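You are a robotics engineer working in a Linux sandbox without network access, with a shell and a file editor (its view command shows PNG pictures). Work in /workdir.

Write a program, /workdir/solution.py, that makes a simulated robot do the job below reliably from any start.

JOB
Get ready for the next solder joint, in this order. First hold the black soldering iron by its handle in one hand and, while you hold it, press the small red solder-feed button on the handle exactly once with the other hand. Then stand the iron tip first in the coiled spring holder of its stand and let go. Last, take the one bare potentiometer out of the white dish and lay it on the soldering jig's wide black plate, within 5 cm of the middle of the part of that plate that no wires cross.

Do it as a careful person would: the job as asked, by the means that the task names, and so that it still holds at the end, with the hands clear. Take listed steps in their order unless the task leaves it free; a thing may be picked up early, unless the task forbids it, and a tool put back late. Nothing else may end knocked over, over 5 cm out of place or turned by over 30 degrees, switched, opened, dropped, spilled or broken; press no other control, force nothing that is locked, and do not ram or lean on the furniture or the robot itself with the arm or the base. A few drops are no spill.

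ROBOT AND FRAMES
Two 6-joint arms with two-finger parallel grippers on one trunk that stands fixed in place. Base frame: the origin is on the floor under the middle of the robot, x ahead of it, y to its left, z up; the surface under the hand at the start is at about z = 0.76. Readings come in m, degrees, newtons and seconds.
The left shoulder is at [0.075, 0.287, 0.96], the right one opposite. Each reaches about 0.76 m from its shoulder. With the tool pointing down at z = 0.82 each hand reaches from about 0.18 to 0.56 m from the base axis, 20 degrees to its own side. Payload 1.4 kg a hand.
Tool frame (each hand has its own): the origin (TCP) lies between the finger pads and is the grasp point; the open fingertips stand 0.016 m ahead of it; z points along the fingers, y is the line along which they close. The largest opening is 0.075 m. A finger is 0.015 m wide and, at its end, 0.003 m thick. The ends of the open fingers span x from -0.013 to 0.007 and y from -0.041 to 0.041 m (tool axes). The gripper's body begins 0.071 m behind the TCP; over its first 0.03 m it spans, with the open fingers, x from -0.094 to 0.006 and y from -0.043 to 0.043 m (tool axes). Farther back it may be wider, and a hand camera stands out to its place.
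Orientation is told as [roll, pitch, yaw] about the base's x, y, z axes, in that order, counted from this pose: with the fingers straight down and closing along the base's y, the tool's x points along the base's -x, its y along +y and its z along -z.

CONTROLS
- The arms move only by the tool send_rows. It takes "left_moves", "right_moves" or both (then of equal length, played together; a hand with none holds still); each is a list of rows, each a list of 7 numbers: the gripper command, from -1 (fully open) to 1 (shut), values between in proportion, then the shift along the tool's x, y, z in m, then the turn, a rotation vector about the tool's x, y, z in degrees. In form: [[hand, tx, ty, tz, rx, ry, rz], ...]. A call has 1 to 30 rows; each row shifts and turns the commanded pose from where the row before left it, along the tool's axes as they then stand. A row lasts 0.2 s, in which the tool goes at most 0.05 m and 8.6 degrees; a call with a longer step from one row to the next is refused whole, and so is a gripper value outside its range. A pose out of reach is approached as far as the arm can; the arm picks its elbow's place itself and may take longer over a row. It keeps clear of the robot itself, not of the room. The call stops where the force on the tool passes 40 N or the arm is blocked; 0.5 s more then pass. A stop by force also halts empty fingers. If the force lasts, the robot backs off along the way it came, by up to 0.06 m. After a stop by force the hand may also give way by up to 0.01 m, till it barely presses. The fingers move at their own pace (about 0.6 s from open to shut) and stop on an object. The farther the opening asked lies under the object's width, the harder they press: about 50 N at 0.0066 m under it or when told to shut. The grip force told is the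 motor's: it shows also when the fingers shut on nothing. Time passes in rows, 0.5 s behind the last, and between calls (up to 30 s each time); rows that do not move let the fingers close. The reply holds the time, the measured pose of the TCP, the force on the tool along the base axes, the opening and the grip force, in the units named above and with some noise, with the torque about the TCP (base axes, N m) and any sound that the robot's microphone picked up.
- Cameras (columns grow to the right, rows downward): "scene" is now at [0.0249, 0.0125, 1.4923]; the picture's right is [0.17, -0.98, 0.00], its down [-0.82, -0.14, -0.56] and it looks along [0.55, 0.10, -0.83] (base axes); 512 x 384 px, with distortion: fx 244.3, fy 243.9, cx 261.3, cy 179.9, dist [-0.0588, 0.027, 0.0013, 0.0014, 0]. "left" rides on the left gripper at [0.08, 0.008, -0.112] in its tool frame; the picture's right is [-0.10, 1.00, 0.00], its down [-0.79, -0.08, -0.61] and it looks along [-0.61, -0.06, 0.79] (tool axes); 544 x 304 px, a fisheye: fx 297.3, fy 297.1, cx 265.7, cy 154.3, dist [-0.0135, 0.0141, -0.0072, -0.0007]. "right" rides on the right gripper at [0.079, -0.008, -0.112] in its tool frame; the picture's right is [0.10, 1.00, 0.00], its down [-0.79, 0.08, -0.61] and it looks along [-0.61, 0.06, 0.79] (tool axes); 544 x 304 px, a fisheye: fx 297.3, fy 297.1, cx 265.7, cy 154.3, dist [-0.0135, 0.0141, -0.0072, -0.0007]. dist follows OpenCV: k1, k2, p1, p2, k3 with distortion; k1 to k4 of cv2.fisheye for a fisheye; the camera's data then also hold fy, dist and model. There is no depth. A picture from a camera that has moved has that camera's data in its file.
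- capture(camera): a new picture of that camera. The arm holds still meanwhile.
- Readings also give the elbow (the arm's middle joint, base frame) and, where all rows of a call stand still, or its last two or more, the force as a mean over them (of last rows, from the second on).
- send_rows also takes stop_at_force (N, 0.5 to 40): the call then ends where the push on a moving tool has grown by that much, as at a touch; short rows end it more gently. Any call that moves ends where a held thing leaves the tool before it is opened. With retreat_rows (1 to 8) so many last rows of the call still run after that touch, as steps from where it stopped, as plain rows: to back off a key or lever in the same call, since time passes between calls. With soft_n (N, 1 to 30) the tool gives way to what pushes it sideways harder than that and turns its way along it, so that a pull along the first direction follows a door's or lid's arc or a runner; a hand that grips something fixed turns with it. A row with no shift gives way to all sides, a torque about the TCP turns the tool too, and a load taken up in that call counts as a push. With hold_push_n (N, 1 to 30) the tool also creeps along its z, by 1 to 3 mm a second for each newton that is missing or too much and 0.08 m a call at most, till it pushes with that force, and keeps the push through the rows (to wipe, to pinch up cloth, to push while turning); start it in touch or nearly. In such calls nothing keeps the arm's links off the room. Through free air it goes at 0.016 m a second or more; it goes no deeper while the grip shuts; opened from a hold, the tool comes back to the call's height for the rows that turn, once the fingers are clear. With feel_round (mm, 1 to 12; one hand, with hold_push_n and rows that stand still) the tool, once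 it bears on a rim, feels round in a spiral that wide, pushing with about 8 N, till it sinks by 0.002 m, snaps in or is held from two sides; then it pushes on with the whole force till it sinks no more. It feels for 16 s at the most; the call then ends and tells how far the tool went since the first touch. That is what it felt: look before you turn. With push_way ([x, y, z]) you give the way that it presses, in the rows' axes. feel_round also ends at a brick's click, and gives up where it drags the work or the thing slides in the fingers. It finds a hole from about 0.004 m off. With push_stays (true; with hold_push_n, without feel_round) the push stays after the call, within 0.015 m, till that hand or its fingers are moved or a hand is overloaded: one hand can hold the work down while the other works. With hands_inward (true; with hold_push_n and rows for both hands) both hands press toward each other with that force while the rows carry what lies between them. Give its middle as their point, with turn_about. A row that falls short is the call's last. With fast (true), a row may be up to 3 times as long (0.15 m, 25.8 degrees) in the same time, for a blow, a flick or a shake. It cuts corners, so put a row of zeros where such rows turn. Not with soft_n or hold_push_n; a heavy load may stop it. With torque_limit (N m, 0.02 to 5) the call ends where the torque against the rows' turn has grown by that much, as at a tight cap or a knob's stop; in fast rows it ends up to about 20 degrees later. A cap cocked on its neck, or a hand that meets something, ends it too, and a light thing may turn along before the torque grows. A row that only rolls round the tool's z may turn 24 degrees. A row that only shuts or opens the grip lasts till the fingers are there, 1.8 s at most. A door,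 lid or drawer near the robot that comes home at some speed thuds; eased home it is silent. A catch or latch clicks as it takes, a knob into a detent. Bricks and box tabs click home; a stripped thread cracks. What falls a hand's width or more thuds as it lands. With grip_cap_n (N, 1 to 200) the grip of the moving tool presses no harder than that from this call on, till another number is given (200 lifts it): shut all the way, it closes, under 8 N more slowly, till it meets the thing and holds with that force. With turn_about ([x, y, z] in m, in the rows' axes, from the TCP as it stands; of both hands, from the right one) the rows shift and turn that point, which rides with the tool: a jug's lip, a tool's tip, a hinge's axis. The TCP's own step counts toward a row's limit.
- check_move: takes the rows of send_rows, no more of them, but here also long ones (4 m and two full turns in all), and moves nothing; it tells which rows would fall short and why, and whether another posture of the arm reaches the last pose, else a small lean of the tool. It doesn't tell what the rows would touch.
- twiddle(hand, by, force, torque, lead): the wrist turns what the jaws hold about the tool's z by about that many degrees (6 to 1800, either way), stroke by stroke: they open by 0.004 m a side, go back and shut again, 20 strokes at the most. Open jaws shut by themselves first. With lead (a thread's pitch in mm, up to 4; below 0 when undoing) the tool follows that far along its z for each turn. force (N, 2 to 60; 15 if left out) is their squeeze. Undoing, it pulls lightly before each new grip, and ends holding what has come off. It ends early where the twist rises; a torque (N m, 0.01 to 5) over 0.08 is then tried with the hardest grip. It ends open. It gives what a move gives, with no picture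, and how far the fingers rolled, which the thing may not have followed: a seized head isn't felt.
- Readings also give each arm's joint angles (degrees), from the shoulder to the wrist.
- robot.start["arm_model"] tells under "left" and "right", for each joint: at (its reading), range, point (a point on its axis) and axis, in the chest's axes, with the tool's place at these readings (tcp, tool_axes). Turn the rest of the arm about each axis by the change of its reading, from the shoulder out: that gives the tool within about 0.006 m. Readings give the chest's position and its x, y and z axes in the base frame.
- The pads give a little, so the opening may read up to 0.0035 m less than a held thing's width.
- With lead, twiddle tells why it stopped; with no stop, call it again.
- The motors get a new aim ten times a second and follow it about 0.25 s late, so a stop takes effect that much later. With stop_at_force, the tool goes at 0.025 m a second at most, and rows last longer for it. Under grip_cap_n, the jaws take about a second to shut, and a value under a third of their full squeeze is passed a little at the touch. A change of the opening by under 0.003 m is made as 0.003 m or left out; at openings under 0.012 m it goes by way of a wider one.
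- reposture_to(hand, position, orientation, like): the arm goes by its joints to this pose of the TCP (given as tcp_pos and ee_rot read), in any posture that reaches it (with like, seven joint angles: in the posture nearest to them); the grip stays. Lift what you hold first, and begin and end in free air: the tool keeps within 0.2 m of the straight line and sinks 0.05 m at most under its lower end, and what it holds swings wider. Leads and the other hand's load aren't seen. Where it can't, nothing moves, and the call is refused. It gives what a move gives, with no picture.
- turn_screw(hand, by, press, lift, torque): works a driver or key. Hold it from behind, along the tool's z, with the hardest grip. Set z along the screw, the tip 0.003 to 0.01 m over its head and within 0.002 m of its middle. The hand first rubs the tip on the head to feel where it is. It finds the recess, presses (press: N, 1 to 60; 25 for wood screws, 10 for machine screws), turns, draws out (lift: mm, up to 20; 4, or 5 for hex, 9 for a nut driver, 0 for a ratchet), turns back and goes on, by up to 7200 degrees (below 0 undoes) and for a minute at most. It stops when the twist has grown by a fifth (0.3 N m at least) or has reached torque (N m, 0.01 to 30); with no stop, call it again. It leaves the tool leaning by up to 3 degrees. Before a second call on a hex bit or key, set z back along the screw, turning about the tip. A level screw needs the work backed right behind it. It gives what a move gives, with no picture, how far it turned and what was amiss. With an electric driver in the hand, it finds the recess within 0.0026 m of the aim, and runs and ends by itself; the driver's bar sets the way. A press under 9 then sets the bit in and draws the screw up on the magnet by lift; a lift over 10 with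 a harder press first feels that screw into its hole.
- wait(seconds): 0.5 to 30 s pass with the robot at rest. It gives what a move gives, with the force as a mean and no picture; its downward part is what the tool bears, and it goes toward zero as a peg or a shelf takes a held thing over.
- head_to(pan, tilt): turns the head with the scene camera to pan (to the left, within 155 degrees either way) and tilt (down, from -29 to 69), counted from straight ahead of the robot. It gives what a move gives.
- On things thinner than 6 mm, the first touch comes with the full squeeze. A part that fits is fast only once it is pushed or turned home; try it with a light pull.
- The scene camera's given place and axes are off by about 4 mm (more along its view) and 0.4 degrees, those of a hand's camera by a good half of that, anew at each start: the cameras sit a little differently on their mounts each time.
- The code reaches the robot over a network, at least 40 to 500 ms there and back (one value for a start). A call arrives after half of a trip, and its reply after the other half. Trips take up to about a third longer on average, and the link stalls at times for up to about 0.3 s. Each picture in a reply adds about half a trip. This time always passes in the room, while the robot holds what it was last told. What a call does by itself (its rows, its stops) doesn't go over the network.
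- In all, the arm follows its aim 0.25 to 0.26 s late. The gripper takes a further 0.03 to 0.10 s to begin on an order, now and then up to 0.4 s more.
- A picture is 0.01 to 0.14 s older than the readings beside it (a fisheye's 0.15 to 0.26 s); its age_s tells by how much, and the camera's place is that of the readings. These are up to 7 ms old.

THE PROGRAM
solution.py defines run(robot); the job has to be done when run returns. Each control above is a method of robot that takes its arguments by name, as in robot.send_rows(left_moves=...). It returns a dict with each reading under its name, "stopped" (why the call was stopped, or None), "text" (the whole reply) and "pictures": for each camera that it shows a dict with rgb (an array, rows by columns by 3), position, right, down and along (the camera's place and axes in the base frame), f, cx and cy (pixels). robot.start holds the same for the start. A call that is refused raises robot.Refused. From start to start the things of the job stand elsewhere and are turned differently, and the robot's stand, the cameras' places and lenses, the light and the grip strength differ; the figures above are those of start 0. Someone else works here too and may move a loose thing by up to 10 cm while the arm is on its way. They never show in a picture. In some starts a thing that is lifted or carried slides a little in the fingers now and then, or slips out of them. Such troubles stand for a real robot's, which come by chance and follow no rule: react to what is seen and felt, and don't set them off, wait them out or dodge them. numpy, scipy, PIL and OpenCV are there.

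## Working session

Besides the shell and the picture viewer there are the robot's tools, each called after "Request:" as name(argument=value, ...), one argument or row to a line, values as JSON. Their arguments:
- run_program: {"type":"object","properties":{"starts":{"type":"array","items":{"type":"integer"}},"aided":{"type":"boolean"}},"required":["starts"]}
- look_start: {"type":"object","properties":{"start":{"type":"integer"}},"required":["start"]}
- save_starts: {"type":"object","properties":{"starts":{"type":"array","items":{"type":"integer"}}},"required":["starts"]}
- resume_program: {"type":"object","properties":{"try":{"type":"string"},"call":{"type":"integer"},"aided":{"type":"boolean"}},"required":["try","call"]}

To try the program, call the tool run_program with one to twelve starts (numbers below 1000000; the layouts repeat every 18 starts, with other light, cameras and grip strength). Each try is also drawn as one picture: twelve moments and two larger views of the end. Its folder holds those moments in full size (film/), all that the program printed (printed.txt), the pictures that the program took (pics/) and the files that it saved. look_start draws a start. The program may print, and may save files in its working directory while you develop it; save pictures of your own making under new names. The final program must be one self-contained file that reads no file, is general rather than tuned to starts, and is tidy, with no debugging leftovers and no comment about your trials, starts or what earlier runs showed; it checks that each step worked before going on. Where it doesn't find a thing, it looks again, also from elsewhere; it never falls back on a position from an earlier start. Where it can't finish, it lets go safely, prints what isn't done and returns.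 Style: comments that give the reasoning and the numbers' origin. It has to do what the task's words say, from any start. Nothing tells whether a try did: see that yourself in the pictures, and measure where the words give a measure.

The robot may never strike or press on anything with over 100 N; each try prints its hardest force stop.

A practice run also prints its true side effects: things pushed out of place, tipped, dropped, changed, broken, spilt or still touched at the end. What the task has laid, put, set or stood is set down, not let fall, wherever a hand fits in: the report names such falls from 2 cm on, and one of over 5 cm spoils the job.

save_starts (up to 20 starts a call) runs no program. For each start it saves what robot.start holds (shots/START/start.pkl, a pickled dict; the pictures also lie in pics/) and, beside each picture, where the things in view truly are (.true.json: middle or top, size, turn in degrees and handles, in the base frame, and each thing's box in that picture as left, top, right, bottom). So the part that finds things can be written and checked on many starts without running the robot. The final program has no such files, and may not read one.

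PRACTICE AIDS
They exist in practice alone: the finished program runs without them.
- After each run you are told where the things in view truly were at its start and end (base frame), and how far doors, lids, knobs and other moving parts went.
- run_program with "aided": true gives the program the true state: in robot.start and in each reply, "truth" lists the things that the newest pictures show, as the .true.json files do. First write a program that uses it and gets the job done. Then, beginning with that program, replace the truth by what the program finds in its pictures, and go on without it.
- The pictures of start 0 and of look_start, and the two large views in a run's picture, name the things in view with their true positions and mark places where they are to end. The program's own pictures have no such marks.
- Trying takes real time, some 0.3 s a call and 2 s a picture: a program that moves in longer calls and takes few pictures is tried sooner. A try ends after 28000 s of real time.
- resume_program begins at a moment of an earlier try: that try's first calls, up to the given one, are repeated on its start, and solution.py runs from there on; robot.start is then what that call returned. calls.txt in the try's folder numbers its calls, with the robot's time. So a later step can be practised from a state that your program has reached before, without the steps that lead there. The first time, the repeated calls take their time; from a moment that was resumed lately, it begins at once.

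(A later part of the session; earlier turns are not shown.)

Request:
run_program(
  starts=[102,138,156,174,192,168,90,91,92,93,94,95],
)

```text
start 102: the program ran to its end; ended at 240 s after 196 calls; force stops 0; side effects: none; picture: runs/042_start102/film.png
truly, at the start (base frame, m): soldering iron middle [0.267, -0.197, 0.771], turned 87.0 degrees; solder feed button middle [0.271, -0.197, 0.782], slid to -0.0 (shut 0.0, open 0.002); spring holder top [0.514, -0.116, 0.777], turned -90.0 degrees; jig-held potentiometer middle [0.47, 0.286, 0.773], turned -90.0 degrees; black jig plate top [0.33, 0.095, 0.779], turned -95.0 degrees; jig-held potentiometer middle [0.311, 0.046, 0.772], turned -95.0 degrees; jig-held potentiometer middle [0.326, 0.045, 0.772], turned -95.0 degrees; jig-held potentiometer middle [0.295, 0.048, 0.772], turned -95.0 degrees; jig-held potentiometer middle [0.342, 0.044, 0.772], turned -95.0 degrees; lead wire middle [0.402, 0.129, 0.78], turned to -0.0 degrees (shut 0.0, open 100.0); soldering jig middle [0.369, 0.046, 0.77], turned -95.0 degrees; lead wire middle [0.405, 0.072, 0.78], turned to -0.7 degrees (shut 0.0, open 100.0); jig-held potentiometer middle [0.357, 0.042, 0.772], turned -95.0 degrees; potentiometer shaft middle [0.31, 0.034, 0.77], turned to 150.0 degrees (shut 0.0, open 300.0); potentiometer shaft middle [0.325, 0.033, 0.77], turned to 150.0 degrees (shut 0.0, open 300.0); potentiometer shaft middle [0.294, 0.036, 0.77], turned to 150.0 degrees (shut 0.0, open 300.0)
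truly, at the end (base frame, m): soldering iron middle [0.53, -0.113, 0.886], turned -168.0 degrees; solder feed button middle [0.518, -0.109, 0.889], slid to -0.0 (shut 0.0, open 0.002); spring holder top [0.514, -0.116, 0.777], turned -90.0 degrees; jig-held potentiometer middle [0.328, 0.11, 0.786], turned -85.0 degrees; black jig plate top [0.33, 0.095, 0.779], turned -95.0 degrees; cream card sheet middle [0.404, 0.362, 0.76], its own corners [[0.264, 0.552, 0.76], [0.26, 0.182, 0.76], [0.543, 0.172, 0.761], [0.547, 0.542, 0.76]], 100% lying open; lead dish middle [0.355, 0.64, 0.773], turned -90.0 degrees; red wire end middle [0.314, 0.26, 0.762], turned to -0.0 degrees (shut 0.0, open 40.0); yellow wire end middle [0.317, 0.26, 0.762], turned to 0.0 degrees (shut 0.0, open 40.0); wire lead middle [0.388, 0.278, 0.765], turned -71.0 degrees; wire lead middle [0.39, 0.275, 0.762], turned -73.0 degrees; wire lead middle [0.316, 0.255, 0.762], turned 95.0 degrees; red wire end middle [0.391, 0.274, 0.766], turned to -0.0 degrees (shut 0.0, open 40.0); yellow wire end middle [0.39, 0.273, 0.764], turned to -0.0 degrees (shut 0.0, open 40.0); iron cable middle [0.475, -0.291, 0.849]; wire lead middle [0.399, 0.27, 0.762], turned -66.0 degrees
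truly, parts that move: solder feed button slides from 0 (shut) to 2 (open) mm: -0 at the start, -0 to 1.9 on the way, -0 at the end; lead wire turns from 0 (shut) to 100 (open) degrees: -0 at the start, -0 to -0 on the way, -0 at the end; lead wire turns from 0 (shut) to 100 (open) degrees: -0.7 at the start, -0.7 to -0.7 on the way, -0.7 at the end; potentiometer shaft turns from 0 (shut) to 300 (open) degrees: 150 at the start, 150 to 150 on the way, 150 at the end; potentiometer shaft turns from 0 (shut) to 300 (open) degrees: 150 at the start, 150 to 150 on the way, 150 at the end; potentiometer shaft turns from 0 (shut) to 300 (open) degrees: 150 at the start, 150 to 150 on the way, 150 at the end; lead plug turns from 0 (shut) to 100 (open) degrees: 0 at the start, 0 to 0 on the way, 0 at the end; lead plug turns from 0 (shut) to 100 (open) degrees: -0 at the start, -0 to -0 on the way, -0 at the end
While pressing the iron's button and standing it in its coil: the fingers jammed before they met the handle.

start 138: the program ran to its end; ended at 267 s after 185 calls; force stops 0; side effects: none; picture: runs/042_start138/film.png
truly, at the start (base frame, m): soldering iron middle [0.267, -0.197, 0.771], turned 87.0 degrees; solder feed button middle [0.271, -0.197, 0.782], slid to -0.0 (shut 0.0, open 0.002); spring holder top [0.514, -0.116, 0.777], turned -90.0 degrees; jig-held potentiometer middle [0.47, 0.286, 0.773], turned -90.0 degrees; black jig plate top [0.33, 0.095, 0.779], turned -95.0 degrees; jig-held potentiometer middle [0.311, 0.046, 0.772], turned -95.0 degrees; jig-held potentiometer middle [0.326, 0.045, 0.772], turned -95.0 degrees; jig-held potentiometer middle [0.295, 0.048, 0.772], turned -95.0 degrees; jig-held potentiometer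 middle [0.342, 0.044, 0.772], turned -95.0 degrees; lead wire middle [0.402, 0.129, 0.78], turned to -0.0 degrees (shut 0.0, open 100.0); soldering jig middle [0.369, 0.046, 0.77], turned -95.0 degrees; potentiometer shaft middle [0.31, 0.034, 0.77], turned to 150.0 degrees (shut 0.0, open 300.0); jig-held potentiometer middle [0.357, 0.042, 0.772], turned -95.0 degrees; lead wire middle [0.405, 0.072, 0.78], turned to -0.7 degrees (shut 0.0, open 100.0); potentiometer shaft middle [0.325, 0.033, 0.77], turned to 150.0 degrees (shut 0.0, open 300.0); potentiometer shaft middle [0.294, 0.036, 0.77], turned to 150.0 degrees (shut 0.0, open 300.0)
truly, at the end (base frame, m): soldering iron middle [0.529, -0.113, 0.887], turned -174.0 degrees; solder feed button middle [0.518, -0.11, 0.889], slid to -0.0 (shut 0.0, open 0.002); spring holder top [0.514, -0.116, 0.777], turned -90.0 degrees; jig-held potentiometer middle [0.336, 0.099, 0.787], turned -84.0 degrees; black jig plate top [0.33, 0.095, 0.779], turned -95.0 degrees; lead plug middle [0.291, 0.622, 0.766], turned to -0.0 degrees (shut 0.0, open 100.0); cream card sheet middle [0.404, 0.362, 0.76], its own corners [[0.264, 0.552, 0.76], [0.26, 0.182, 0.76], [0.543, 0.172, 0.761], [0.547, 0.542, 0.76]], 100% lying open; lead dish middle [0.355, 0.64, 0.773], turned -90.0 degrees; lead plug middle [0.291, 0.672, 0.766], turned to -0.0 degrees (shut 0.0, open 100.0); red wire end middle [0.314, 0.26, 0.762], turned to -0.0 degrees (shut 0.0, open 40.0); yellow wire end middle [0.317, 0.26, 0.762], turned to 0.0 degrees (shut 0.0, open 40.0); wire lead middle [0.388, 0.278, 0.765], turned -71.0 degrees; wire lead middle [0.39, 0.275, 0.762], turned -73.0 degrees; wire lead middle [0.316, 0.255, 0.762], turned 95.0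 degrees; red wire end middle [0.391, 0.274, 0.766], turned to -0.0 degrees (shut 0.0, open 40.0); yellow wire end middle [0.39, 0.273, 0.764], turned to -0.1 degrees (shut 0.0, open 40.0)
truly, parts that move: solder feed button slides from 0 (shut) to 2 (open) mm: -0 at the start, -0 to 2 on the way, -0 at the end; lead wire turns from 0 (shut) to 100 (open) degrees: -0 at the start, -0 to -0 on the way, -0 at the end; potentiometer shaft turns from 0 (shut) to 300 (open) degrees: 150 at the start, 150 to 150 on the way, 150 at the end; lead wire turns from 0 (shut) to 100 (open) degrees: -0.7 at the start, -0.7 to -0.7 on the way, -0.7 at the end; potentiometer shaft turns from 0 (shut) to 300 (open) degrees: 150 at the start, 150 to 150 on the way, 150 at the end; potentiometer shaft turns from 0 (shut) to 300 (open) degrees: 150 at the start, 150 to 150 on the way, 150 at the end; lead plug turns from 0 (shut) to 100 (open) degrees: 0 at the start, 0 to 0 on the way, 0 at the end; lead plug turns from 0 (shut) to 100 (open) degrees: -0 at the start, -0 to -0 on the way, -0 at the end
While pressing the iron's button and standing it in its coil: the fingers jammed before they met the handle.

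start 156: the program ran to its end; ended at 270 s after 195 calls; force stops 0; side effects: none; picture: runs/042_start156/film.png
truly, at the start (base frame, m): soldering iron middle [0.267, -0.197, 0.771], turned 87.0 degrees; solder feed button middle [0.271, -0.197, 0.782], slid to -0.0 (shut 0.0, open 0.002); spring holder top [0.514, -0.116, 0.777], turned -90.0 degrees; jig-held potentiometer middle [0.47, 0.286, 0.773], turned -90.0 degrees; black jig plate top [0.33, 0.095, 0.779], turned -95.0 degrees; short paper sheet middle [0.337, -0.158, 0.76], its own corners [[0.261, -0.076, 0.76], [0.247, -0.216, 0.76], [0.411, -0.234, 0.76], [0.429, -0.106, 0.76]], 100% lying open; packing tape roll middle [0.463, -0.224, 0.797], turned -90.0 degrees; pen cap middle [0.407, -0.152, 0.763], turned 94.0 degrees; circuit board middle [0.467, -0.214, 0.761], turned -97.0 degrees; jig-held potentiometer middle [0.295, 0.048, 0.772], turned -95.0 degrees; lower paper sheet middle [0.378, -0.045, 0.76], its own corners [[0.276, 0.062, 0.76], [0.255, -0.128, 0.761], [0.48, -0.154, 0.76], [0.5, 0.039, 0.76]], 100% lying open; jig-held potentiometer middle [0.311, 0.046, 0.772], turned -95.0 degrees; potentiometer shaft middle [0.294, 0.036, 0.77], turned to 150.0 degrees (shut 0.0, open 300.0); potentiometer shaft middle [0.31, 0.034, 0.77], turned to 150.0 degrees (shut 0.0, open 300.0); jig-held potentiometer middle [0.326, 0.045, 0.772], turned -95.0 degrees; potentiometer shaft middle [0.325, 0.033, 0.77], turned to 150.0 degrees (shut 0.0, open 300.0)
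truly, at the end (base frame, m): soldering iron middle [0.53, -0.113, 0.886], turned -169.0 degrees; solder feed button middle [0.518, -0.109, 0.889], slid to -0.0 (shut 0.0, open 0.002); spring holder top [0.514, -0.116, 0.777], turned -90.0 degrees; jig-held potentiometer middle [0.328, 0.101, 0.786], turned -70.0 degrees; black jig plate top [0.331, 0.095, 0.779], turned -95.0 degrees; cream card sheet middle [0.404, 0.362, 0.76], its own corners [[0.264, 0.552, 0.76], [0.26, 0.182, 0.76], [0.543, 0.172, 0.761], [0.547, 0.542, 0.76]], 100% lying open; lead dish middle [0.355, 0.64, 0.773], turned -90.0 degrees; red wire end middle [0.314, 0.26, 0.762], turned to -0.0 degrees (shut 0.0, open 40.0); yellow wire end middle [0.317, 0.26, 0.762], turned to 0.0 degrees (shut 0.0, open 40.0); wire lead middle [0.388, 0.278, 0.765], turned -71.0 degrees; wire lead middle [0.316, 0.255, 0.762], turned 95.0 degrees; wire lead middle [0.39, 0.275, 0.762], turned -73.0 degrees; red wire end middle [0.391, 0.274, 0.766], turned to -0.0 degrees (shut 0.0, open 40.0); yellow wire end middle [0.39, 0.273, 0.764], turned to -0.0 degrees (shut 0.0, open 40.0); wire lead middle [0.399, 0.271, 0.762], turned -65.0 degrees; iron cable middle [0.477, -0.291, 0.85]
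truly, parts that move: solder feed button slides from 0 (shut) to 2 (open) mm: -0 at the start, -0 to 2 on the way, -0 at the end; potentiometer shaft turns from 0 (shut) to 300 (open) degrees: 150 at the start, 150 to 150 on the way, 150 at the end; potentiometer shaft turns from 0 (shut) to 300 (open) degrees: 150 at the start, 150 to 150 on the way, 150 at the end; potentiometer shaft turns from 0 (shut) to 300 (open) degrees: 150 at the start, 150 to 150 on the way, 150 at the end; lead plug turns from 0 (shut) to 100 (open) degrees: 0 at the start, 0 to 0 on the way, 0 at the end; lead plug turns from 0 (shut) to 100 (open) degrees: -0 at the start, -0 to -0 on the way, -0 at the end; lead plug turns from 0 (shut) to 100 (open) degrees: -0 at the start, -0 to -0 on the way, -0 at the end; lead plug turns from 0 (shut) to 100 (open) degrees: 0 at the start, 0 to 0 on the way, 0 at the end
While pressing the iron's button and standing it in its coil: the fingers jammed before they met the handle.

start 174: the program ran to its end; ended at 252 s after 196 calls; force stops 0; side effects: none; picture: runs/042_start174/film.png
truly, at the start (base frame, m): soldering iron middle [0.267, -0.197, 0.771], turned 87.0 degrees; solder feed button middle [0.271, -0.197, 0.782], slid to -0.0 (shut 0.0, open 0.002); spring holder top [0.514, -0.116, 0.777], turned -90.0 degrees; jig-held potentiometer middle [0.47, 0.286, 0.773], turned -90.0 degrees; black jig plate top [0.33, 0.095, 0.779], turned -95.0 degrees; short paper sheet middle [0.337, -0.158, 0.76], its own corners [[0.261, -0.076, 0.76], [0.247, -0.216, 0.76], [0.411, -0.234, 0.76], [0.429, -0.106, 0.76]], 100% lying open; pen cap middle [0.407, -0.152, 0.763], turned 94.0 degrees; jig-held potentiometer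 middle [0.295, 0.048, 0.772], turned -95.0 degrees; potentiometer shaft middle [0.294, 0.036, 0.77], turned to 150.0 degrees (shut 0.0, open 300.0); jig-held potentiometer middle [0.311, 0.046, 0.772], turned -95.0 degrees; potentiometer shaft middle [0.31, 0.034, 0.77], turned to 150.0 degrees (shut 0.0, open 300.0); jig-held potentiometer middle [0.326, 0.045, 0.772], turned -95.0 degrees; potentiometer shaft middle [0.325, 0.033, 0.77], turned to 150.0 degrees (shut 0.0, open 300.0); lower paper sheet middle [0.378, -0.045, 0.76], its own corners [[0.276, 0.062, 0.76], [0.255, -0.128, 0.761], [0.48, -0.154, 0.76], [0.5, 0.039, 0.76]], 100% lying open; jig-held potentiometer middle [0.342, 0.044, 0.772], turned -95.0 degrees; potentiometer shaft middle [0.341, 0.031, 0.77], turned to 150.0 degrees (shut 0.0, open 300.0)
truly, at the end (base frame, m): soldering iron middle [0.53, -0.114, 0.887], turned -175.0 degrees; solder feed button middle [0.518, -0.11, 0.889], slid to -0.0 (shut 0.0, open 0.002); spring holder top [0.514, -0.116, 0.777], turned -90.0 degrees; jig-held potentiometer middle [0.331, 0.107, 0.786], turned -66.0 degrees; black jig plate top [0.331, 0.095, 0.779], turned -95.0 degrees; cream card sheet middle [0.404, 0.362, 0.76], its own corners [[0.264, 0.552, 0.76], [0.26, 0.182, 0.76], [0.543, 0.172, 0.761], [0.547, 0.542, 0.76]], 100% lying open; lead dish middle [0.355, 0.64, 0.773], turned -90.0 degrees; red wire end middle [0.314, 0.26, 0.762], turned to -0.0 degrees (shut 0.0, open 40.0); yellow wire end middle [0.317, 0.26, 0.762], turned to 0.0 degrees (shut 0.0, open 40.0); wire lead middle [0.388, 0.278, 0.765], turned -71.0 degrees; wire lead middle [0.39, 0.275, 0.762], turned -73.0 degrees; wire lead middle [0.316, 0.255, 0.762], turned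 95.0 degrees; red wire end middle [0.391, 0.274, 0.766], turned to -0.0 degrees (shut 0.0, open 40.0); yellow wire end middle [0.39, 0.273, 0.764], turned to -0.0 degrees (shut 0.0, open 40.0); iron cable middle [0.475, -0.292, 0.849]; wire lead middle [0.399, 0.271, 0.762], turned -65.0 degrees
truly, parts that move: solder feed button slides from 0 (shut) to 2 (open) mm: -0 at the start, -0 to 2 on the way, -0 at the end; potentiometer shaft turns from 0 (shut) to 300 (open) degrees: 150 at the start, 150 to 150 on the way, 150 at the end; potentiometer shaft turns from 0 (shut) to 300 (open) degrees: 150 at the start, 150 to 150 on the way, 150 at the end; potentiometer shaft turns from 0 (shut) to 300 (open) degrees: 150 at the start, 150 to 150 on the way, 150 at the end; potentiometer shaft turns from 0 (shut) to 300 (open) degrees: 150 at the start, 150 to 150 on the way, 150 at the end; lead plug turns from 0 (shut) to 100 (open) degrees: 0 at the start, 0 to 0 on the way, 0 at the end; lead plug turns from 0 (shut) to 100 (open) degrees: -0 at the start, -0 to -0 on the way, -0 at the end; lead plug turns from 0 (shut) to 100 (open) degrees: -0 at the start, -0 to -0 on the way, -0 at the end
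While pressing the iron's button and standing it in its coil: the fingers jammed before they met the handle.

start 192: the program ran to its end; ended at 296 s after 195 calls; force stops 0; side effects: none; picture: runs/042_start192/film.png
truly, at the start (base frame, m): soldering iron middle [0.267, -0.197, 0.771], turned 87.0 degrees; solder feed button middle [0.271, -0.197, 0.782], slid to -0.0 (shut 0.0, open 0.002); spring holder top [0.514, -0.116, 0.777], turned -90.0 degrees; jig-held potentiometer middle [0.47, 0.286, 0.773], turned -90.0 degrees; black jig plate top [0.33, 0.095, 0.779], turned -95.0 degrees; lead plug middle [0.327, 0.156, 0.763], turned to -0.1 degrees (shut 0.0, open 100.0); lead wire middle [0.324, 0.18, 0.762], turned to 0.0 degrees (shut 0.0, open 100.0); lead wire middle [0.402, 0.129, 0.78], turned to -0.0 degrees (shut 0.0, open 100.0); lead wire middle [0.322, 0.2, 0.762], turned to -0.2 degrees (shut 0.0, open 100.0); jig-held potentiometer middle [0.295, 0.048, 0.772], turned -95.0 degrees; jig-held potentiometer middle [0.311, 0.046, 0.772], turned -95.0 degrees; jig-held potentiometer middle [0.326, 0.045, 0.772], turned -95.0 degrees; lead plug middle [0.407, 0.164, 0.777], turned to 0.0 degrees (shut 0.0, open 100.0); soldering jig middle [0.369, 0.046, 0.77], turned -95.0 degrees; jig-held potentiometer middle [0.342, 0.044, 0.772], turned -95.0 degrees; potentiometer shaft middle [0.294, 0.036, 0.77], turned to 150.0 degrees (shut 0.0, open 300.0)
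truly, at the end (base frame, m): soldering iron middle [0.529, -0.114, 0.887], turned -178.0 degrees; solder feed button middle [0.518, -0.111, 0.889], slid to -0.0 (shut 0.0, open 0.002); spring holder top [0.514, -0.116, 0.777], turned -90.0 degrees; jig-held potentiometer middle [0.326, 0.111, 0.787], turned -76.0 degrees; black jig plate top [0.33, 0.095, 0.779], turned -95.0 degrees; lead dish middle [0.355, 0.64, 0.773], turned -90.0 degrees; cream card sheet middle [0.404, 0.362, 0.76], its own corners [[0.264, 0.552, 0.76], [0.26, 0.182, 0.76], [0.543, 0.172, 0.761], [0.547, 0.542, 0.76]], 100% lying open; red wire end middle [0.314, 0.26, 0.762], turned to -0.0 degrees (shut 0.0, open 40.0); yellow wire end middle [0.317, 0.26, 0.762], turned to 0.0 degrees (shut 0.0, open 40.0); wire lead middle [0.388, 0.278, 0.765], turned -71.0 degrees; wire lead middle [0.316, 0.255, 0.762], turned 95.0 degrees; wire lead middle [0.39, 0.275, 0.762], turned -73.0 degrees; red wire end middle [0.391, 0.274, 0.766], turned to -0.0 degrees (shut 0.0, open 40.0); yellow wire end middle [0.39, 0.273, 0.764], turned to -0.0 degrees (shut 0.0, open 40.0); iron cable middle [0.475, -0.293, 0.849]; wire lead middle [0.399, 0.271, 0.762], turned -65.0 degrees
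truly, parts that move: solder feed button slides from 0 (shut) to 2 (open) mm: -0 at the start, -0 to 2 on the way, -0 at the end; lead plug turns from 0 (shut) to 100 (open) degrees: -0.1 at the start, -0.2 to -0.1 on the way, -0.2 at the end; lead wire turns from 0 (shut) to 100 (open) degrees: 0 at the start, 0 to 0 on the way, 0 at the end; lead wire turns from 0 (shut) to 100 (open) degrees: -0 at the start, -0 to -0 on the way, -0 at the end; lead wire turns from 0 (shut) to 100 (open) degrees: -0.2 at the start, -0.4 to -0.2 on the way, -0.4 at the end; lead plug turns from 0 (shut) to 100 (open) degrees: 0 at the start, 0 to 0 on the way, 0 at the end; potentiometer shaft turns from 0 (shut) to 300 (open) degrees: 150 at the start, 150 to 150 on the way, 150 at the end; lead plug turns from 0 (shut) to 100 (open) degrees: 0 at the start, 0 to 0 on the way, 0 at the end
While pressing the iron's button and standing it in its coil: the fingers jammed before they met the handle.

start 168: the program ran to its end; ended at 272 s after 190 calls; force stops 0; side effects: none; picture: runs/042_start168/film.png
truly, at the start (base frame, m): soldering iron middle [0.297, -0.317, 0.771], turned 70.0 degrees; solder feed button middle [0.3, -0.318, 0.782], slid to -0.0 (shut 0.0, open 0.002); spring holder top [0.514, -0.216, 0.777], turned -90.0 degrees; jig-held potentiometer middle [0.47, 0.186, 0.773], turned -90.0 degrees; black jig plate top [0.33, -0.005, 0.779], turned -95.0 degrees; lead plug middle [0.327, 0.056, 0.763], turned to -0.1 degrees (shut 0.0, open 100.0); short paper sheet middle [0.337, -0.258, 0.76], its own corners [[0.261, -0.176, 0.76], [0.247, -0.316, 0.761], [0.411, -0.334, 0.76], [0.429, -0.206, 0.76]], 100% lying open; jig-held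 potentiometer middle [0.295, -0.052, 0.772], turned -95.0 degrees; jig-held potentiometer middle [0.311, -0.054, 0.772], turned -95.0 degrees; jig-held potentiometer middle [0.326, -0.055, 0.772], turned -95.0 degrees; potentiometer shaft middle [0.294, -0.064, 0.77], turned to 150.0 degrees (shut 0.0, open 300.0); lead wire middle [0.32, 0.12, 0.762], turned to 0.0 degrees (shut 0.0, open 100.0); lead wire middle [0.402, 0.029, 0.78], turned to -0.0 degrees (shut 0.0, open 100.0); potentiometer shaft middle [0.31, -0.066, 0.77], turned to 150.0 degrees (shut 0.0, open 300.0); jig-held potentiometer middle [0.342, -0.056, 0.772], turned -95.0 degrees; soldering jig middle [0.369, -0.054, 0.77], turned -95.0 degrees
truly, at the end (base frame, m): soldering iron middle [0.53, -0.214, 0.886], turned -167.0 degrees; solder feed button middle [0.52, -0.207, 0.888], slid to -0.0 (shut 0.0, open 0.002); spring holder top [0.514, -0.216, 0.777], turned -90.0 degrees; jig-held potentiometer middle [0.355, 0.003, 0.787], turned -93.0 degrees; black jig plate top [0.331, -0.004, 0.779], turned -95.0 degrees; lead dish middle [0.355, 0.54, 0.773], turned -90.0 degrees; iron cable middle [0.483, -0.39, 0.849]; solder feed tube middle [0.49, -0.434, 0.806]; short paper sheet middle [0.337, -0.258, 0.76], its own corners [[0.261, -0.176, 0.76], [0.247, -0.316, 0.76], [0.411, -0.334, 0.76], [0.429, -0.206, 0.76]], 100% lying open; packing tape roll middle [0.463, -0.324, 0.797], turned -90.0 degrees; cream card sheet middle [0.404, 0.262, 0.76], its own corners [[0.264, 0.452, 0.76], [0.26, 0.082, 0.76], [0.543, 0.072, 0.761], [0.547, 0.442, 0.76]], 100% lying open; heat dial middle [0.52, -0.566, 0.795], turned to 162.0 degrees (shut 0.0, open 270.0); spare solder spool middle [0.52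, -0.495, 0.775], turned -90.0 degrees; pen cap middle [0.407, -0.251, 0.763], turned 94.0 degrees; circuit board middle [0.467, -0.314, 0.761], turned -97.0 degrees; kitchen scale middle [0.385, 0.725, 0.769], turned -90.0 degrees
truly, parts that move: solder feed button slides from 0 (shut) to 2 (open) mm: -0 at the start, -0 to 2 on the way, -0 at the end; lead plug turns from 0 (shut) to 100 (open) degrees: -0.1 at the start, -0.4 to -0 on the way, 0 at the end; potentiometer shaft turns from 0 (shut) to 300 (open) degrees: 150 at the start, 150 to 150 on the way, 150 at the end; lead wire turns from 0 (shut) to 100 (open) degrees: 0 at the start, 0 to 0 on the way, 0 at the end; lead wire turns from 0 (shut) to 100 (open) degrees: -0 at the start, -0.1 to -0 on the way, -0.1 at the end; potentiometer shaft turns from 0 (shut) to 300 (open) degrees: 150 at the start, 150 to 150 on the way, 150 at the end; lead plug turns from 0 (shut) to 100 (open) degrees: -0 at the start, -0 to -0 on the way, -0 at the end; lead plug turns from 0 (shut) to 100 (open) degrees: -0 at the start, -0 to -0 on the way, -0 at the end
Not done: one press of the feed button. Of 2 clicks heard, 2 came under the left hand.

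start 90: the program ran to its end; ended at 237 s after 227 calls; force stops 0; side effects: none; picture: runs/042_start90/film.png
truly, at the start (base frame, m): soldering iron middle [0.353, -0.209, 0.771], turned 106.0 degrees; solder feed button middle [0.356, -0.208, 0.782], slid to -0.0 (shut 0.0, open 0.002); spring holder top [0.564, -0.116, 0.777], turned -90.0 degrees; jig-held potentiometer middle [0.52, 0.286, 0.773], turned -90.0 degrees; black jig plate top [0.38, 0.095, 0.779], turned -95.0 degrees; short paper sheet middle [0.387, -0.158, 0.76], its own corners [[0.311, -0.076, 0.76], [0.297, -0.216, 0.761], [0.461, -0.234, 0.76], [0.479, -0.106, 0.76]], 100% lying open; jig-held potentiometer middle [0.345, 0.048, 0.772], turned -95.0 degrees; lead plug middle [0.377, 0.156, 0.763], turned to -0.1 degrees (shut 0.0, open 100.0); jig-held potentiometer middle [0.361, 0.046, 0.772], turned -95.0 degrees; potentiometer shaft middle [0.344, 0.036, 0.77], turned to 150.0 degrees (shut 0.0, open 300.0); jig-held potentiometer middle [0.376, 0.045, 0.772], turned -95.0 degrees; potentiometer shaft middle [0.36, 0.034, 0.77], turned to 150.0 degrees (shut 0.0, open 300.0); jig-held potentiometer middle [0.392, 0.044, 0.772], turned -95.0 degrees; potentiometer shaft middle [0.375, 0.033, 0.77], turned to 150.0 degrees (shut 0.0, open 300.0); soldering jig middle [0.419, 0.046, 0.77], turned -95.0 degrees; potentiometer shaft middle [0.391, 0.031, 0.77], turned to 150.0 degrees (shut 0.0, open 300.0)
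truly, at the end (base frame, m): soldering iron middle [0.578, -0.11, 0.887], turned -158.0 degrees; solder feed button middle [0.566, -0.109, 0.889], slid to -0.0 (shut 0.0, open 0.002); spring holder top [0.564, -0.116, 0.777], turned -90.0 degrees; jig-held potentiometer middle [0.391, 0.095, 0.787], turned -93.0 degrees; black jig plate top [0.381, 0.095, 0.779], turned -95.0 degrees; lead dish middle [0.405, 0.64, 0.773], turned -90.0 degrees; cream card sheet middle [0.454, 0.362, 0.76], its own corners [[0.314, 0.552, 0.76], [0.31, 0.182, 0.76], [0.593, 0.172, 0.761], [0.597, 0.542, 0.76]], 100% lying open; red wire end middle [0.364, 0.26, 0.762], turned to -0.0 degrees (shut 0.0, open 40.0); yellow wire end middle [0.367, 0.26, 0.762], turned to 0.0 degrees (shut 0.0, open 40.0); wire lead middle [0.366, 0.255, 0.762], turned 95.0 degrees; wire lead middle [0.438, 0.278, 0.765], turned -71.0 degrees; wire lead middle [0.44, 0.275, 0.762], turned -73.0 degrees; red wire end middle [0.441, 0.274, 0.766], turned to -0.0 degrees (shut 0.0, open 40.0); solder feed tube middle [0.535, -0.351, 0.811]; yellow wire end middle [0.44, 0.273, 0.764], turned to -0.0 degrees (shut 0.0, open 40.0); lead wire middle [0.37, 0.22, 0.762], turned to 0.0 degrees (shut 0.0, open 100.0)
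truly, parts that move: solder feed button slides from 0 (shut) to 2 (open) mm: -0 at the start, -0 to 2 on the way, -0 at the end; lead plug turns from 0 (shut) to 100 (open) degrees: -0.1 at the start, -0.5 to -0 on the way, -0.5 at the end; potentiometer shaft turns from 0 (shut) to 300 (open) degrees: 150 at the start, 150 to 150 on the way, 150 at the end; potentiometer shaft turns from 0 (shut) to 300 (open) degrees: 150 at the start, 150 to 150 on the way, 150 at the end; potentiometer shaft turns from 0 (shut) to 300 (open) degrees: 150 at the start, 150 to 150 on the way, 150 at the end; potentiometer shaft turns from 0 (shut) to 300 (open) degrees: 150 at the start, 150 to 150 on the way, 150 at the end; lead plug turns from 0 (shut) to 100 (open) degrees: -0 at the start, -0 to -0 on the way, -0 at the end; lead plug turns from 0 (shut) to 100 (open) degrees: 0 at the start, 0 to 0 on the way, 0 at the end
While pressing the iron's button and standing it in its coil: the right hand was stopped: stopped in row 4 (right hand): the held thing left the tool; the commanded pose is now the measured one.

start 91: the program ran to its end; ended at 197 s after 174 calls; force stops 0; side effects: none; picture: runs/042_start91/film.png
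truly, at the start (base frame, m): soldering iron middle [0.269, -0.314, 0.771], turned 102.0 degrees; solder feed button middle [0.273, -0.312, 0.782], slid to -0.0 (shut 0.0, open 0.002); spring holder top [0.464, -0.216, 0.777], turned -90.0 degrees; jig-held potentiometer middle [0.42, 0.186, 0.773], turned -90.0 degrees; black jig plate top [0.28, -0.005, 0.779], turned -95.0 degrees; packing tape roll middle [0.413, -0.324, 0.797], turned -90.0 degrees; lead wire middle [0.352, 0.029, 0.78], turned to -0.0 degrees (shut 0.0, open 100.0); lead wire middle [0.354, 0.006, 0.78], turned to -0.0 degrees (shut 0.0, open 100.0); lead plug middle [0.277, 0.056, 0.763], turned to -0.1 degrees (shut 0.0, open 100.0); jig-held potentiometer middle [0.261, -0.054, 0.772], turned -95.0 degrees; jig-held potentiometer middle [0.276, -0.055, 0.772], turned -95.0 degrees; soldering jig middle [0.319, -0.054, 0.77], turned -95.0 degrees; jig-held potentiometer middle [0.245, -0.052, 0.772], turned -95.0 degrees; lead wire middle [0.355, -0.028, 0.78], turned to -0.7 degrees (shut 0.0, open 100.0); pen cap middle [0.357, -0.252, 0.763], turned 94.0 degrees; jig-held potentiometer middle [0.292, -0.056, 0.772], turned -95.0 degrees
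truly, at the end (base frame, m): soldering iron middle [0.469, -0.209, 0.89], turned -91.0 degrees; solder feed button middle [0.457, -0.21, 0.889], slid to -0.0 (shut 0.0, open 0.002); spring holder top [0.464, -0.216, 0.777], turned -90.0 degrees; jig-held potentiometer middle [0.315, -0.02, 0.787], turned -104.0 degrees; black jig plate top [0.28, -0.005, 0.779], turned -95.0 degrees; lead dish middle [0.305, 0.54, 0.773], turned -90.0 degrees; solder feed tube middle [0.421, -0.443, 0.813]; iron cable middle [0.428, -0.375, 0.838]; kitchen scale tare button middle [0.249, 0.67, 0.779], slid to -0.0 (shut 0.0, open 0.002); packing tape roll middle [0.413, -0.324, 0.797], turned -90.0 degrees; heat dial middle [0.47, -0.566, 0.795], turned to 162.0 degrees (shut 0.0, open 270.0); spare solder spool middle [0.47, -0.495, 0.775], turned -90.0 degrees; short paper sheet middle [0.287, -0.258, 0.76], its own corners [[0.211, -0.175, 0.76], [0.196, -0.316, 0.76], [0.36, -0.335, 0.76], [0.379, -0.207, 0.76]], 100% lying open; feed dial middle [0.47, -0.615, 0.795], turned to 90.0 degrees (shut 0.0, open 270.0); station power switch middle [0.477, -0.666, 0.835], turned to -13.0 degrees (shut -13.0, open 13.0); cream card sheet middle [0.354, 0.262, 0.76], its own corners [[0.214, 0.452, 0.76], [0.21, 0.082, 0.76], [0.493, 0.072, 0.761], [0.497, 0.442, 0.76]], 100% lying open
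truly, parts that move: solder feed button slides from 0 (shut) to 2 (open) mm: -0 at the start, -0 to 2 on the way, -0 at the end; lead wire turns from 0 (shut) to 100 (open) degrees: -0 at the start, -0 to -0 on the way, -0 at the end; lead wire turns from 0 (shut) to 100 (open) degrees: -0 at the start, -0 to -0 on the way, -0 at the end; lead plug turns from 0 (shut) to 100 (open) degrees: -0.1 at the start, -0.1 to -0 on the way, 0 at the end; lead wire turns from 0 (shut) to 100 (open) degrees: -0.7 at the start, -0.7 to -0.7 on the way, -0.7 at the end; lead wire turns from 0 (shut) to 100 (open) degrees: 0 at the start, 0 to 0 on the way, 0 at the end; lead wire turns from 0 (shut) to 100 (open) degrees: -0 at the start, -0 to -0 on the way, -0 at the end; lead wire turns from 0 (shut) to 100 (open) degrees: -0 at the start, -0 to -0 on the way, -0 at the end

start 92: the program ran to its end; ended at 218 s after 193 calls; force stops 0; side effects: none; picture: runs/042_start92/film.png
truly, at the start (base frame, m): soldering iron middle [0.312, -0.301, 0.771], turned 66.0 degrees; solder feed button middle [0.316, -0.302, 0.782], slid to -0.0 (shut 0.0, open 0.002); spring holder top [0.514, -0.216, 0.777], turned -90.0 degrees; jig-held potentiometer middle [0.47, 0.186, 0.773], turned -90.0 degrees; black jig plate top [0.33, -0.005, 0.779], turned -95.0 degrees; jig-held potentiometer middle [0.295, -0.052, 0.772], turned -95.0 degrees; jig-held potentiometer middle [0.311, -0.053, 0.772], turned -95.0 degrees; potentiometer shaft middle [0.294, -0.064, 0.77], turned to 150.0 degrees (shut 0.0, open 300.0); jig-held potentiometer middle [0.326, -0.055, 0.772], turned -95.0 degrees; potentiometer shaft middle [0.31, -0.066, 0.77], turned to 150.0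 degrees (shut 0.0, open 300.0); potentiometer shaft middle [0.325, -0.067, 0.77], turned to 150.0 degrees (shut 0.0, open 300.0); jig-held potentiometer middle [0.342, -0.056, 0.772], turned -95.0 degrees; lead plug middle [0.327, 0.056, 0.763], turned to -0.1 degrees (shut 0.0, open 100.0); jig-held potentiometer middle [0.357, -0.058, 0.772], turned -95.0 degrees; soldering jig middle [0.369, -0.054, 0.77], turned -95.0 degrees; lead wire middle [0.324, 0.08, 0.762], turned to 0.0 degrees (shut 0.0, open 100.0)
truly, at the end (base frame, m): soldering iron middle [0.53, -0.213, 0.886], turned -164.0 degrees; solder feed button middle [0.519, -0.207, 0.888], slid to -0.0 (shut 0.0, open 0.002); spring holder top [0.514, -0.216, 0.777], turned -90.0 degrees; jig-held potentiometer middle [0.35, -0.011, 0.787], turned -96.0 degrees; black jig plate top [0.33, -0.004, 0.779], turned -95.0 degrees; lead dish middle [0.355, 0.54, 0.773], turned -90.0 degrees; iron cable middle [0.479, -0.393, 0.85]; kitchen scale tare button middle [0.299, 0.67, 0.779], slid to -0.0 (shut 0.0, open 0.002); solder feed tube middle [0.488, -0.429, 0.806]; short paper sheet middle [0.337, -0.258, 0.76], its own corners [[0.261, -0.176, 0.76], [0.247, -0.316, 0.76], [0.411, -0.334, 0.76], [0.429, -0.206, 0.76]], 100% lying open; packing tape roll middle [0.463, -0.323, 0.797], turned -90.0 degrees; cream card sheet middle [0.404, 0.262, 0.76], its own corners [[0.264, 0.452, 0.76], [0.26, 0.082, 0.76], [0.543, 0.072, 0.761], [0.547, 0.442, 0.76]], 100% lying open; pen cap middle [0.407, -0.252, 0.763], turned 95.0 degrees; spare solder spool middle [0.52, -0.495, 0.775], turned -90.0 degrees; heat dial middle [0.52, -0.566, 0.795], turned to 162.0 degrees (shut 0.0, open 270.0); circuit board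 middle [0.467, -0.314, 0.761], turned -97.0 degrees
truly, parts that move: solder feed button slides from 0 (shut) to 2 (open) mm: -0 at the start, -0 to 2 on the way, -0 at the end; potentiometer shaft turns from 0 (shut) to 300 (open) degrees: 150 at the start, 150 to 150 on the way, 150 at the end; potentiometer shaft turns from 0 (shut) to 300 (open) degrees: 150 at the start, 150 to 150 on the way, 150 at the end; potentiometer shaft turns from 0 (shut) to 300 (open) degrees: 150 at the start, 150 to 150 on the way, 150 at the end; lead plug turns from 0 (shut) to 100 (open) degrees: -0.1 at the start, -0.4 to -0.1 on the way, -0.4 at the end; lead wire turns from 0 (shut) to 100 (open) degrees: 0 at the start, 0 to 0 on the way, 0 at the end; lead plug turns from 0 (shut) to 100 (open) degrees: -0 at the start, -0 to -0 on the way, -0 at the end; lead plug turns from 0 (shut) to 100 (open) degrees: -0 at the start, -0 to -0 on the way, -0 at the end

start 93: the program ran to its end; ended at 207 s after 172 calls; force stops 0; side effects: none; picture: runs/042_start93/film.png
truly, at the start (base frame, m): soldering iron middle [0.343, -0.269, 0.771], turned 112.0 degrees; solder feed button middle [0.347, -0.268, 0.782], slid to -0.0 (shut 0.0, open 0.002); spring holder top [0.564, -0.166, 0.777], turned -90.0 degrees; jig-held potentiometer middle [0.52, 0.236, 0.773], turned -90.0 degrees; black jig plate top [0.38, 0.045, 0.779], turned -95.0 degrees; short paper sheet middle [0.387, -0.208, 0.76], its own corners [[0.311, -0.126, 0.76], [0.297, -0.266, 0.761], [0.461, -0.284, 0.76], [0.479, -0.156, 0.76]], 100% lying open; jig-held potentiometer middle [0.345, -0.002, 0.772], turned -95.0 degrees; potentiometer shaft middle [0.344, -0.014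, 0.77], turned to 150.0 degrees (shut 0.0, open 300.0); jig-held potentiometer middle [0.361, -0.004, 0.772], turned -95.0 degrees; potentiometer shaft middle [0.36, -0.016, 0.77], turned to 150.0 degrees (shut 0.0, open 300.0); jig-held potentiometer middle [0.376, -0.005, 0.772], turned -95.0 degrees; potentiometer shaft middle [0.375, -0.017, 0.77], turned to 150.0 degrees (shut 0.0, open 300.0); lead plug middle [0.377, 0.106, 0.763], turned to -0.1 degrees (shut 0.0, open 100.0); jig-held potentiometer middle [0.392, -0.006, 0.772], turned -95.0 degrees; potentiometer shaft middle [0.391, -0.019, 0.77], turned to 150.0 degrees (shut 0.0, open 300.0); pen cap middle [0.457, -0.202, 0.763], turned 94.0 degrees
truly, at the end (base frame, m): soldering iron middle [0.578, -0.162, 0.886], turned -160.0 degrees; solder feed button middle [0.567, -0.158, 0.888], slid to -0.0 (shut 0.0, open 0.002); spring holder top [0.563, -0.166, 0.777], turned -89.0 degrees; jig-held potentiometer middle [0.393, 0.048, 0.787], turned -92.0 degrees; black jig plate top [0.38, 0.045, 0.779], turned -95.0 degrees; lead dish middle [0.405, 0.59, 0.773], turned -90.0 degrees; solder feed tube middle [0.536, -0.405, 0.81]; cream card sheet middle [0.454, 0.312, 0.76], its own corners [[0.314, 0.502, 0.76], [0.31, 0.132, 0.76], [0.593, 0.122, 0.761], [0.597, 0.492, 0.76]], 100% lying open; iron cable middle [0.542, -0.328, 0.838]; red wire end middle [0.364, 0.21, 0.762], turned to -0.0 degrees (shut 0.0, open 40.0); yellow wire end middle [0.367, 0.21, 0.762], turned to 0.0 degrees (shut 0.0, open 40.0); short paper sheet middle [0.387, -0.208, 0.76], its own corners [[0.31, -0.126, 0.76], [0.297, -0.266, 0.76], [0.461, -0.284, 0.76], [0.479, -0.156, 0.76]], 100% lying open; wire lead middle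 [0.366, 0.205, 0.762], turned 95.0 degrees; wire lead middle [0.438, 0.228, 0.765], turned -71.0 degrees; packing tape roll middle [0.513, -0.274, 0.797], turned -90.0 degrees; wire lead middle [0.44, 0.225, 0.762], turned -73.0 degrees
truly, parts that move: solder feed button slides from 0 (shut) to 2 (open) mm: -0 at the start, -0 to 1.9 on the way, -0 at the end; potentiometer shaft turns from 0 (shut) to 300 (open) degrees: 150 at the start, 150 to 150 on the way, 150 at the end; potentiometer shaft turns from 0 (shut) to 300 (open) degrees: 150 at the start, 150 to 150 on the way, 150 at the end; potentiometer shaft turns from 0 (shut) to 300 (open) degrees: 150 at the start, 150 to 150 on the way, 150 at the end; lead plug turns from 0 (shut) to 100 (open) degrees: -0.1 at the start, -0.4 to -0 on the way, -0.4 at the end; potentiometer shaft turns from 0 (shut) to 300 (open) degrees: 150 at the start, 150 to 150 on the way, 150 at the end; lead plug turns from 0 (shut) to 100 (open) degrees: -0 at the start, -0 to -0 on the way, -0 at the end; lead plug turns from 0 (shut) to 100 (open) degrees: -0 at the start, -0 to -0 on the way, -0 at the end

start 94: the program ran to its end; ended at 278 s after 199 calls; force stops 0; side effects: none; picture: runs/042_start94/film.png
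truly, at the start (base frame, m): soldering iron middle [0.421, -0.235, 0.771], turned 110.0 degrees; solder feed button middle [0.424, -0.233, 0.782], slid to -0.0 (shut 0.0, open 0.002); spring holder top [0.614, -0.166, 0.777], turned -90.0 degrees; jig-held potentiometer middle [0.57, 0.236, 0.773], turned -90.0 degrees; black jig plate top [0.43, 0.045, 0.779], turned -95.0 degrees; short paper sheet middle [0.437, -0.208, 0.76], its own corners [[0.361, -0.126, 0.76], [0.347, -0.266, 0.76], [0.511, -0.284, 0.76], [0.529, -0.156, 0.76]], 100% lying open; lead plug middle [0.427, 0.106, 0.763], turned to -0.1 degrees (shut 0.0, open 100.0); jig-held potentiometer middle [0.395, -0.002, 0.772], turned -95.0 degrees; potentiometer shaft middle [0.394, -0.014, 0.77], turned to 150.0 degrees (shut 0.0, open 300.0); jig-held potentiometer middle [0.411, -0.004, 0.772], turned -95.0 degrees; potentiometer shaft middle [0.41, -0.016, 0.77], turned to 150.0 degrees (shut 0.0, open 300.0); jig-held potentiometer middle [0.426, -0.005, 0.772], turned -95.0 degrees; lower paper sheet middle [0.478, -0.095, 0.76], its own corners [[0.376, 0.012, 0.76], [0.355, -0.178, 0.761], [0.58, -0.204, 0.76], [0.6, -0.011, 0.76]], 100% lying open; pen cap middle [0.507, -0.202, 0.763], turned 95.0 degrees; potentiometer shaft middle [0.425, -0.017, 0.77], turned to 150.0 degrees (shut 0.0, open 300.0); jig-held potentiometer middle [0.442, -0.006, 0.772], turned -95.0 degrees
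truly, at the end (base frame, m): soldering iron middle [0.628, -0.161, 0.887], turned -162.0 degrees; solder feed button middle [0.616, -0.159, 0.889], slid to -0.0 (shut 0.0, open 0.002); spring holder top [0.614, -0.166, 0.777], turned -90.0 degrees; jig-held potentiometer middle [0.452, 0.019, 0.786], turned -121.0 degrees; black jig plate top [0.43, 0.045, 0.779], turned -95.0 degrees; lead dish middle [0.455, 0.59, 0.773], turned -90.0 degrees; iron cable middle [0.571, -0.339, 0.849]; cream card sheet middle [0.504, 0.312, 0.76], its own corners [[0.364, 0.502, 0.76], [0.36, 0.132, 0.76], [0.643, 0.122, 0.761], [0.647, 0.492, 0.76]], 100% lying open; solder feed tube middle [0.582, -0.387, 0.809]; red wire end middle [0.414, 0.21, 0.762], turned to -0.0 degrees (shut 0.0, open 40.0); yellow wire end middle [0.417, 0.21, 0.762], turned to 0.0 degrees (shut 0.0, open 40.0); short paper sheet middle [0.437, -0.208, 0.76], its own corners [[0.361, -0.126, 0.76], [0.347, -0.266, 0.76], [0.511, -0.284, 0.76], [0.529, -0.156, 0.76]], 100% lying open; wire lead middle [0.416, 0.205, 0.762], turned 95.0 degrees; heat dial middle [0.62, -0.516, 0.795], turned to 162.0 degrees (shut 0.0, open 270.0); packing tape roll middle [0.563, -0.274, 0.797], turned -90.0 degrees; kitchen scale middle [0.485, 0.775, 0.769], turned -90.0 degrees
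truly, parts that move: solder feed button slides from 0 (shut) to 2 (open) mm: -0 at the start, -0 to 2 on the way, -0 at the end; lead plug turns from 0 (shut) to 100 (open) degrees: -0.1 at the start, -0.1 to -0.1 on the way, -0.1 at the end; potentiometer shaft turns from 0 (shut) to 300 (open) degrees: 150 at the start, 150 to 150 on the way, 150 at the end; potentiometer shaft turns from 0 (shut) to 300 (open) degrees: 150 at the start, 150 to 150 on the way, 150 at the end; potentiometer shaft turns from 0 (shut) to 300 (open) degrees: 150 at the start, 150 to 150 on the way, 150 at the end; lead plug turns from 0 (shut) to 100 (open) degrees: -0 at the start, -0 to -0 on the way, -0 at the end; lead plug turns from 0 (shut) to 100 (open) degrees: -0 at the start, -0 to -0 on the way, -0 at the end; lead plug turns from 0 (shut) to 100 (open) degrees: -0 at the start, -0 to -0 on the way, -0 at the end

start 95: the program ran to its end; ended at 237 s after 211 calls; force stops 0; side effects: none; picture: runs/042_start95/film.png
truly, at the start (base frame, m): soldering iron middle [0.443, -0.255, 0.771], turned 105.0 degrees; solder feed button middle [0.447, -0.254, 0.782], slid to -0.0 (shut 0.0, open 0.002); spring holder top [0.664, -0.166, 0.777], turned -90.0 degrees; jig-held potentiometer middle [0.62, 0.236, 0.773], turned -90.0 degrees; black jig plate top [0.48, 0.045, 0.779], turned -95.0 degrees; jig-held potentiometer middle [0.445, -0.002, 0.772], turned -95.0 degrees; jig-held potentiometer middle [0.461, -0.004, 0.772], turned -95.0 degrees; jig-held potentiometer middle [0.476, -0.005, 0.772], turned -95.0 degrees; lead plug middle [0.477, 0.106, 0.763], turned to -0.2 degrees (shut 0.0, open 100.0); short paper sheet middle [0.487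, -0.208, 0.76], its own corners [[0.411, -0.126, 0.76], [0.397, -0.266, 0.761], [0.561, -0.284, 0.76], [0.579, -0.156, 0.76]], 100% lying open; jig-held potentiometer middle [0.492, -0.006, 0.772], turned -95.0 degrees; jig-held potentiometer middle [0.508, -0.008, 0.772], turned -95.0 degrees; soldering jig middle [0.519, -0.004, 0.77], turned -95.0 degrees; jig-held potentiometer middle [0.523, -0.009, 0.772], turned -95.0 degrees; jig-held potentiometer middle [0.539, -0.01, 0.772], turned -95.0 degrees; pen cap middle [0.557, -0.202, 0.763], turned 95.0 degrees
truly, at the end (base frame, m): soldering iron middle [0.678, -0.162, 0.887], turned -170.0 degrees; solder feed button middle [0.666, -0.162, 0.889], slid to -0.0 (shut 0.0, open 0.002); spring holder top [0.664, -0.166, 0.777], turned -90.0 degrees; jig-held potentiometer middle [0.504, 0.033, 0.786], turned -157.0 degrees; black jig plate top [0.481, 0.045, 0.779], turned -95.0 degrees; lead dish middle [0.505, 0.59, 0.773], turned -90.0 degrees; red wire end middle [0.464, 0.21, 0.762], turned to 0.0 degrees (shut 0.0, open 40.0); yellow wire end middle [0.467, 0.21, 0.762], turned to 0.0 degrees (shut 0.0, open 40.0); cream card sheet middle [0.554, 0.312, 0.76], its own corners [[0.414, 0.502, 0.76], [0.41, 0.132, 0.76], [0.693, 0.122, 0.761], [0.697, 0.492, 0.76]], 100% lying open; wire lead middle [0.466, 0.205, 0.762], turned 95.0 degrees; wire lead middle [0.538, 0.228, 0.765], turned -71.0 degrees; lead wire middle [0.469, 0.17, 0.762], turned to -0.0 degrees (shut 0.0, open 100.0); short paper sheet middle [0.487, -0.208, 0.76], its own corners [[0.41, -0.126, 0.76], [0.397, -0.267, 0.76], [0.561, -0.284, 0.76], [0.579, -0.156, 0.76]], 100% lying open; wire lead middle [0.54, 0.225, 0.762], turned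 -73.0 degrees
truly, parts that move: solder feed button slides from 0 (shut) to 2 (open) mm: -0 at the start, -0 to 2 on the way, -0 at the end; lead plug turns from 0 (shut) to 100 (open) degrees: -0.2 at the start, -0.3 to -0.2 on the way, -0.3 at the end; lead plug turns from 0 (shut) to 100 (open) degrees: -0 at the start, -0 to -0 on the way, -0 at the end; lead plug turns from 0 (shut) to 100 (open) degrees: -0 at the start, -0 to -0 on the way, -0 at the end; lead plug turns from 0 (shut) to 100 (open) degrees: -0 at the start, -0 to -0 on the way, -0 at the end; lead wire turns from 0 (shut) to 100 (open) degrees: -0 at the start, -0 to -0 on the way, -0 at the end; lead wire turns from 0 (shut) to 100 (open) degrees: -0 at the start, -0 to -0 on the way, -0 at the end; lead wire turns from 0 (shut) to 100 (open) degrees: 0 at the start, 0 to 0 on the way, 0 at the end
While pressing the iron's button and standing it in its coil: the right hand was stopped: stopped in row 4 (right hand): the held thing left the tool; the commanded pose is now the measured one.
```

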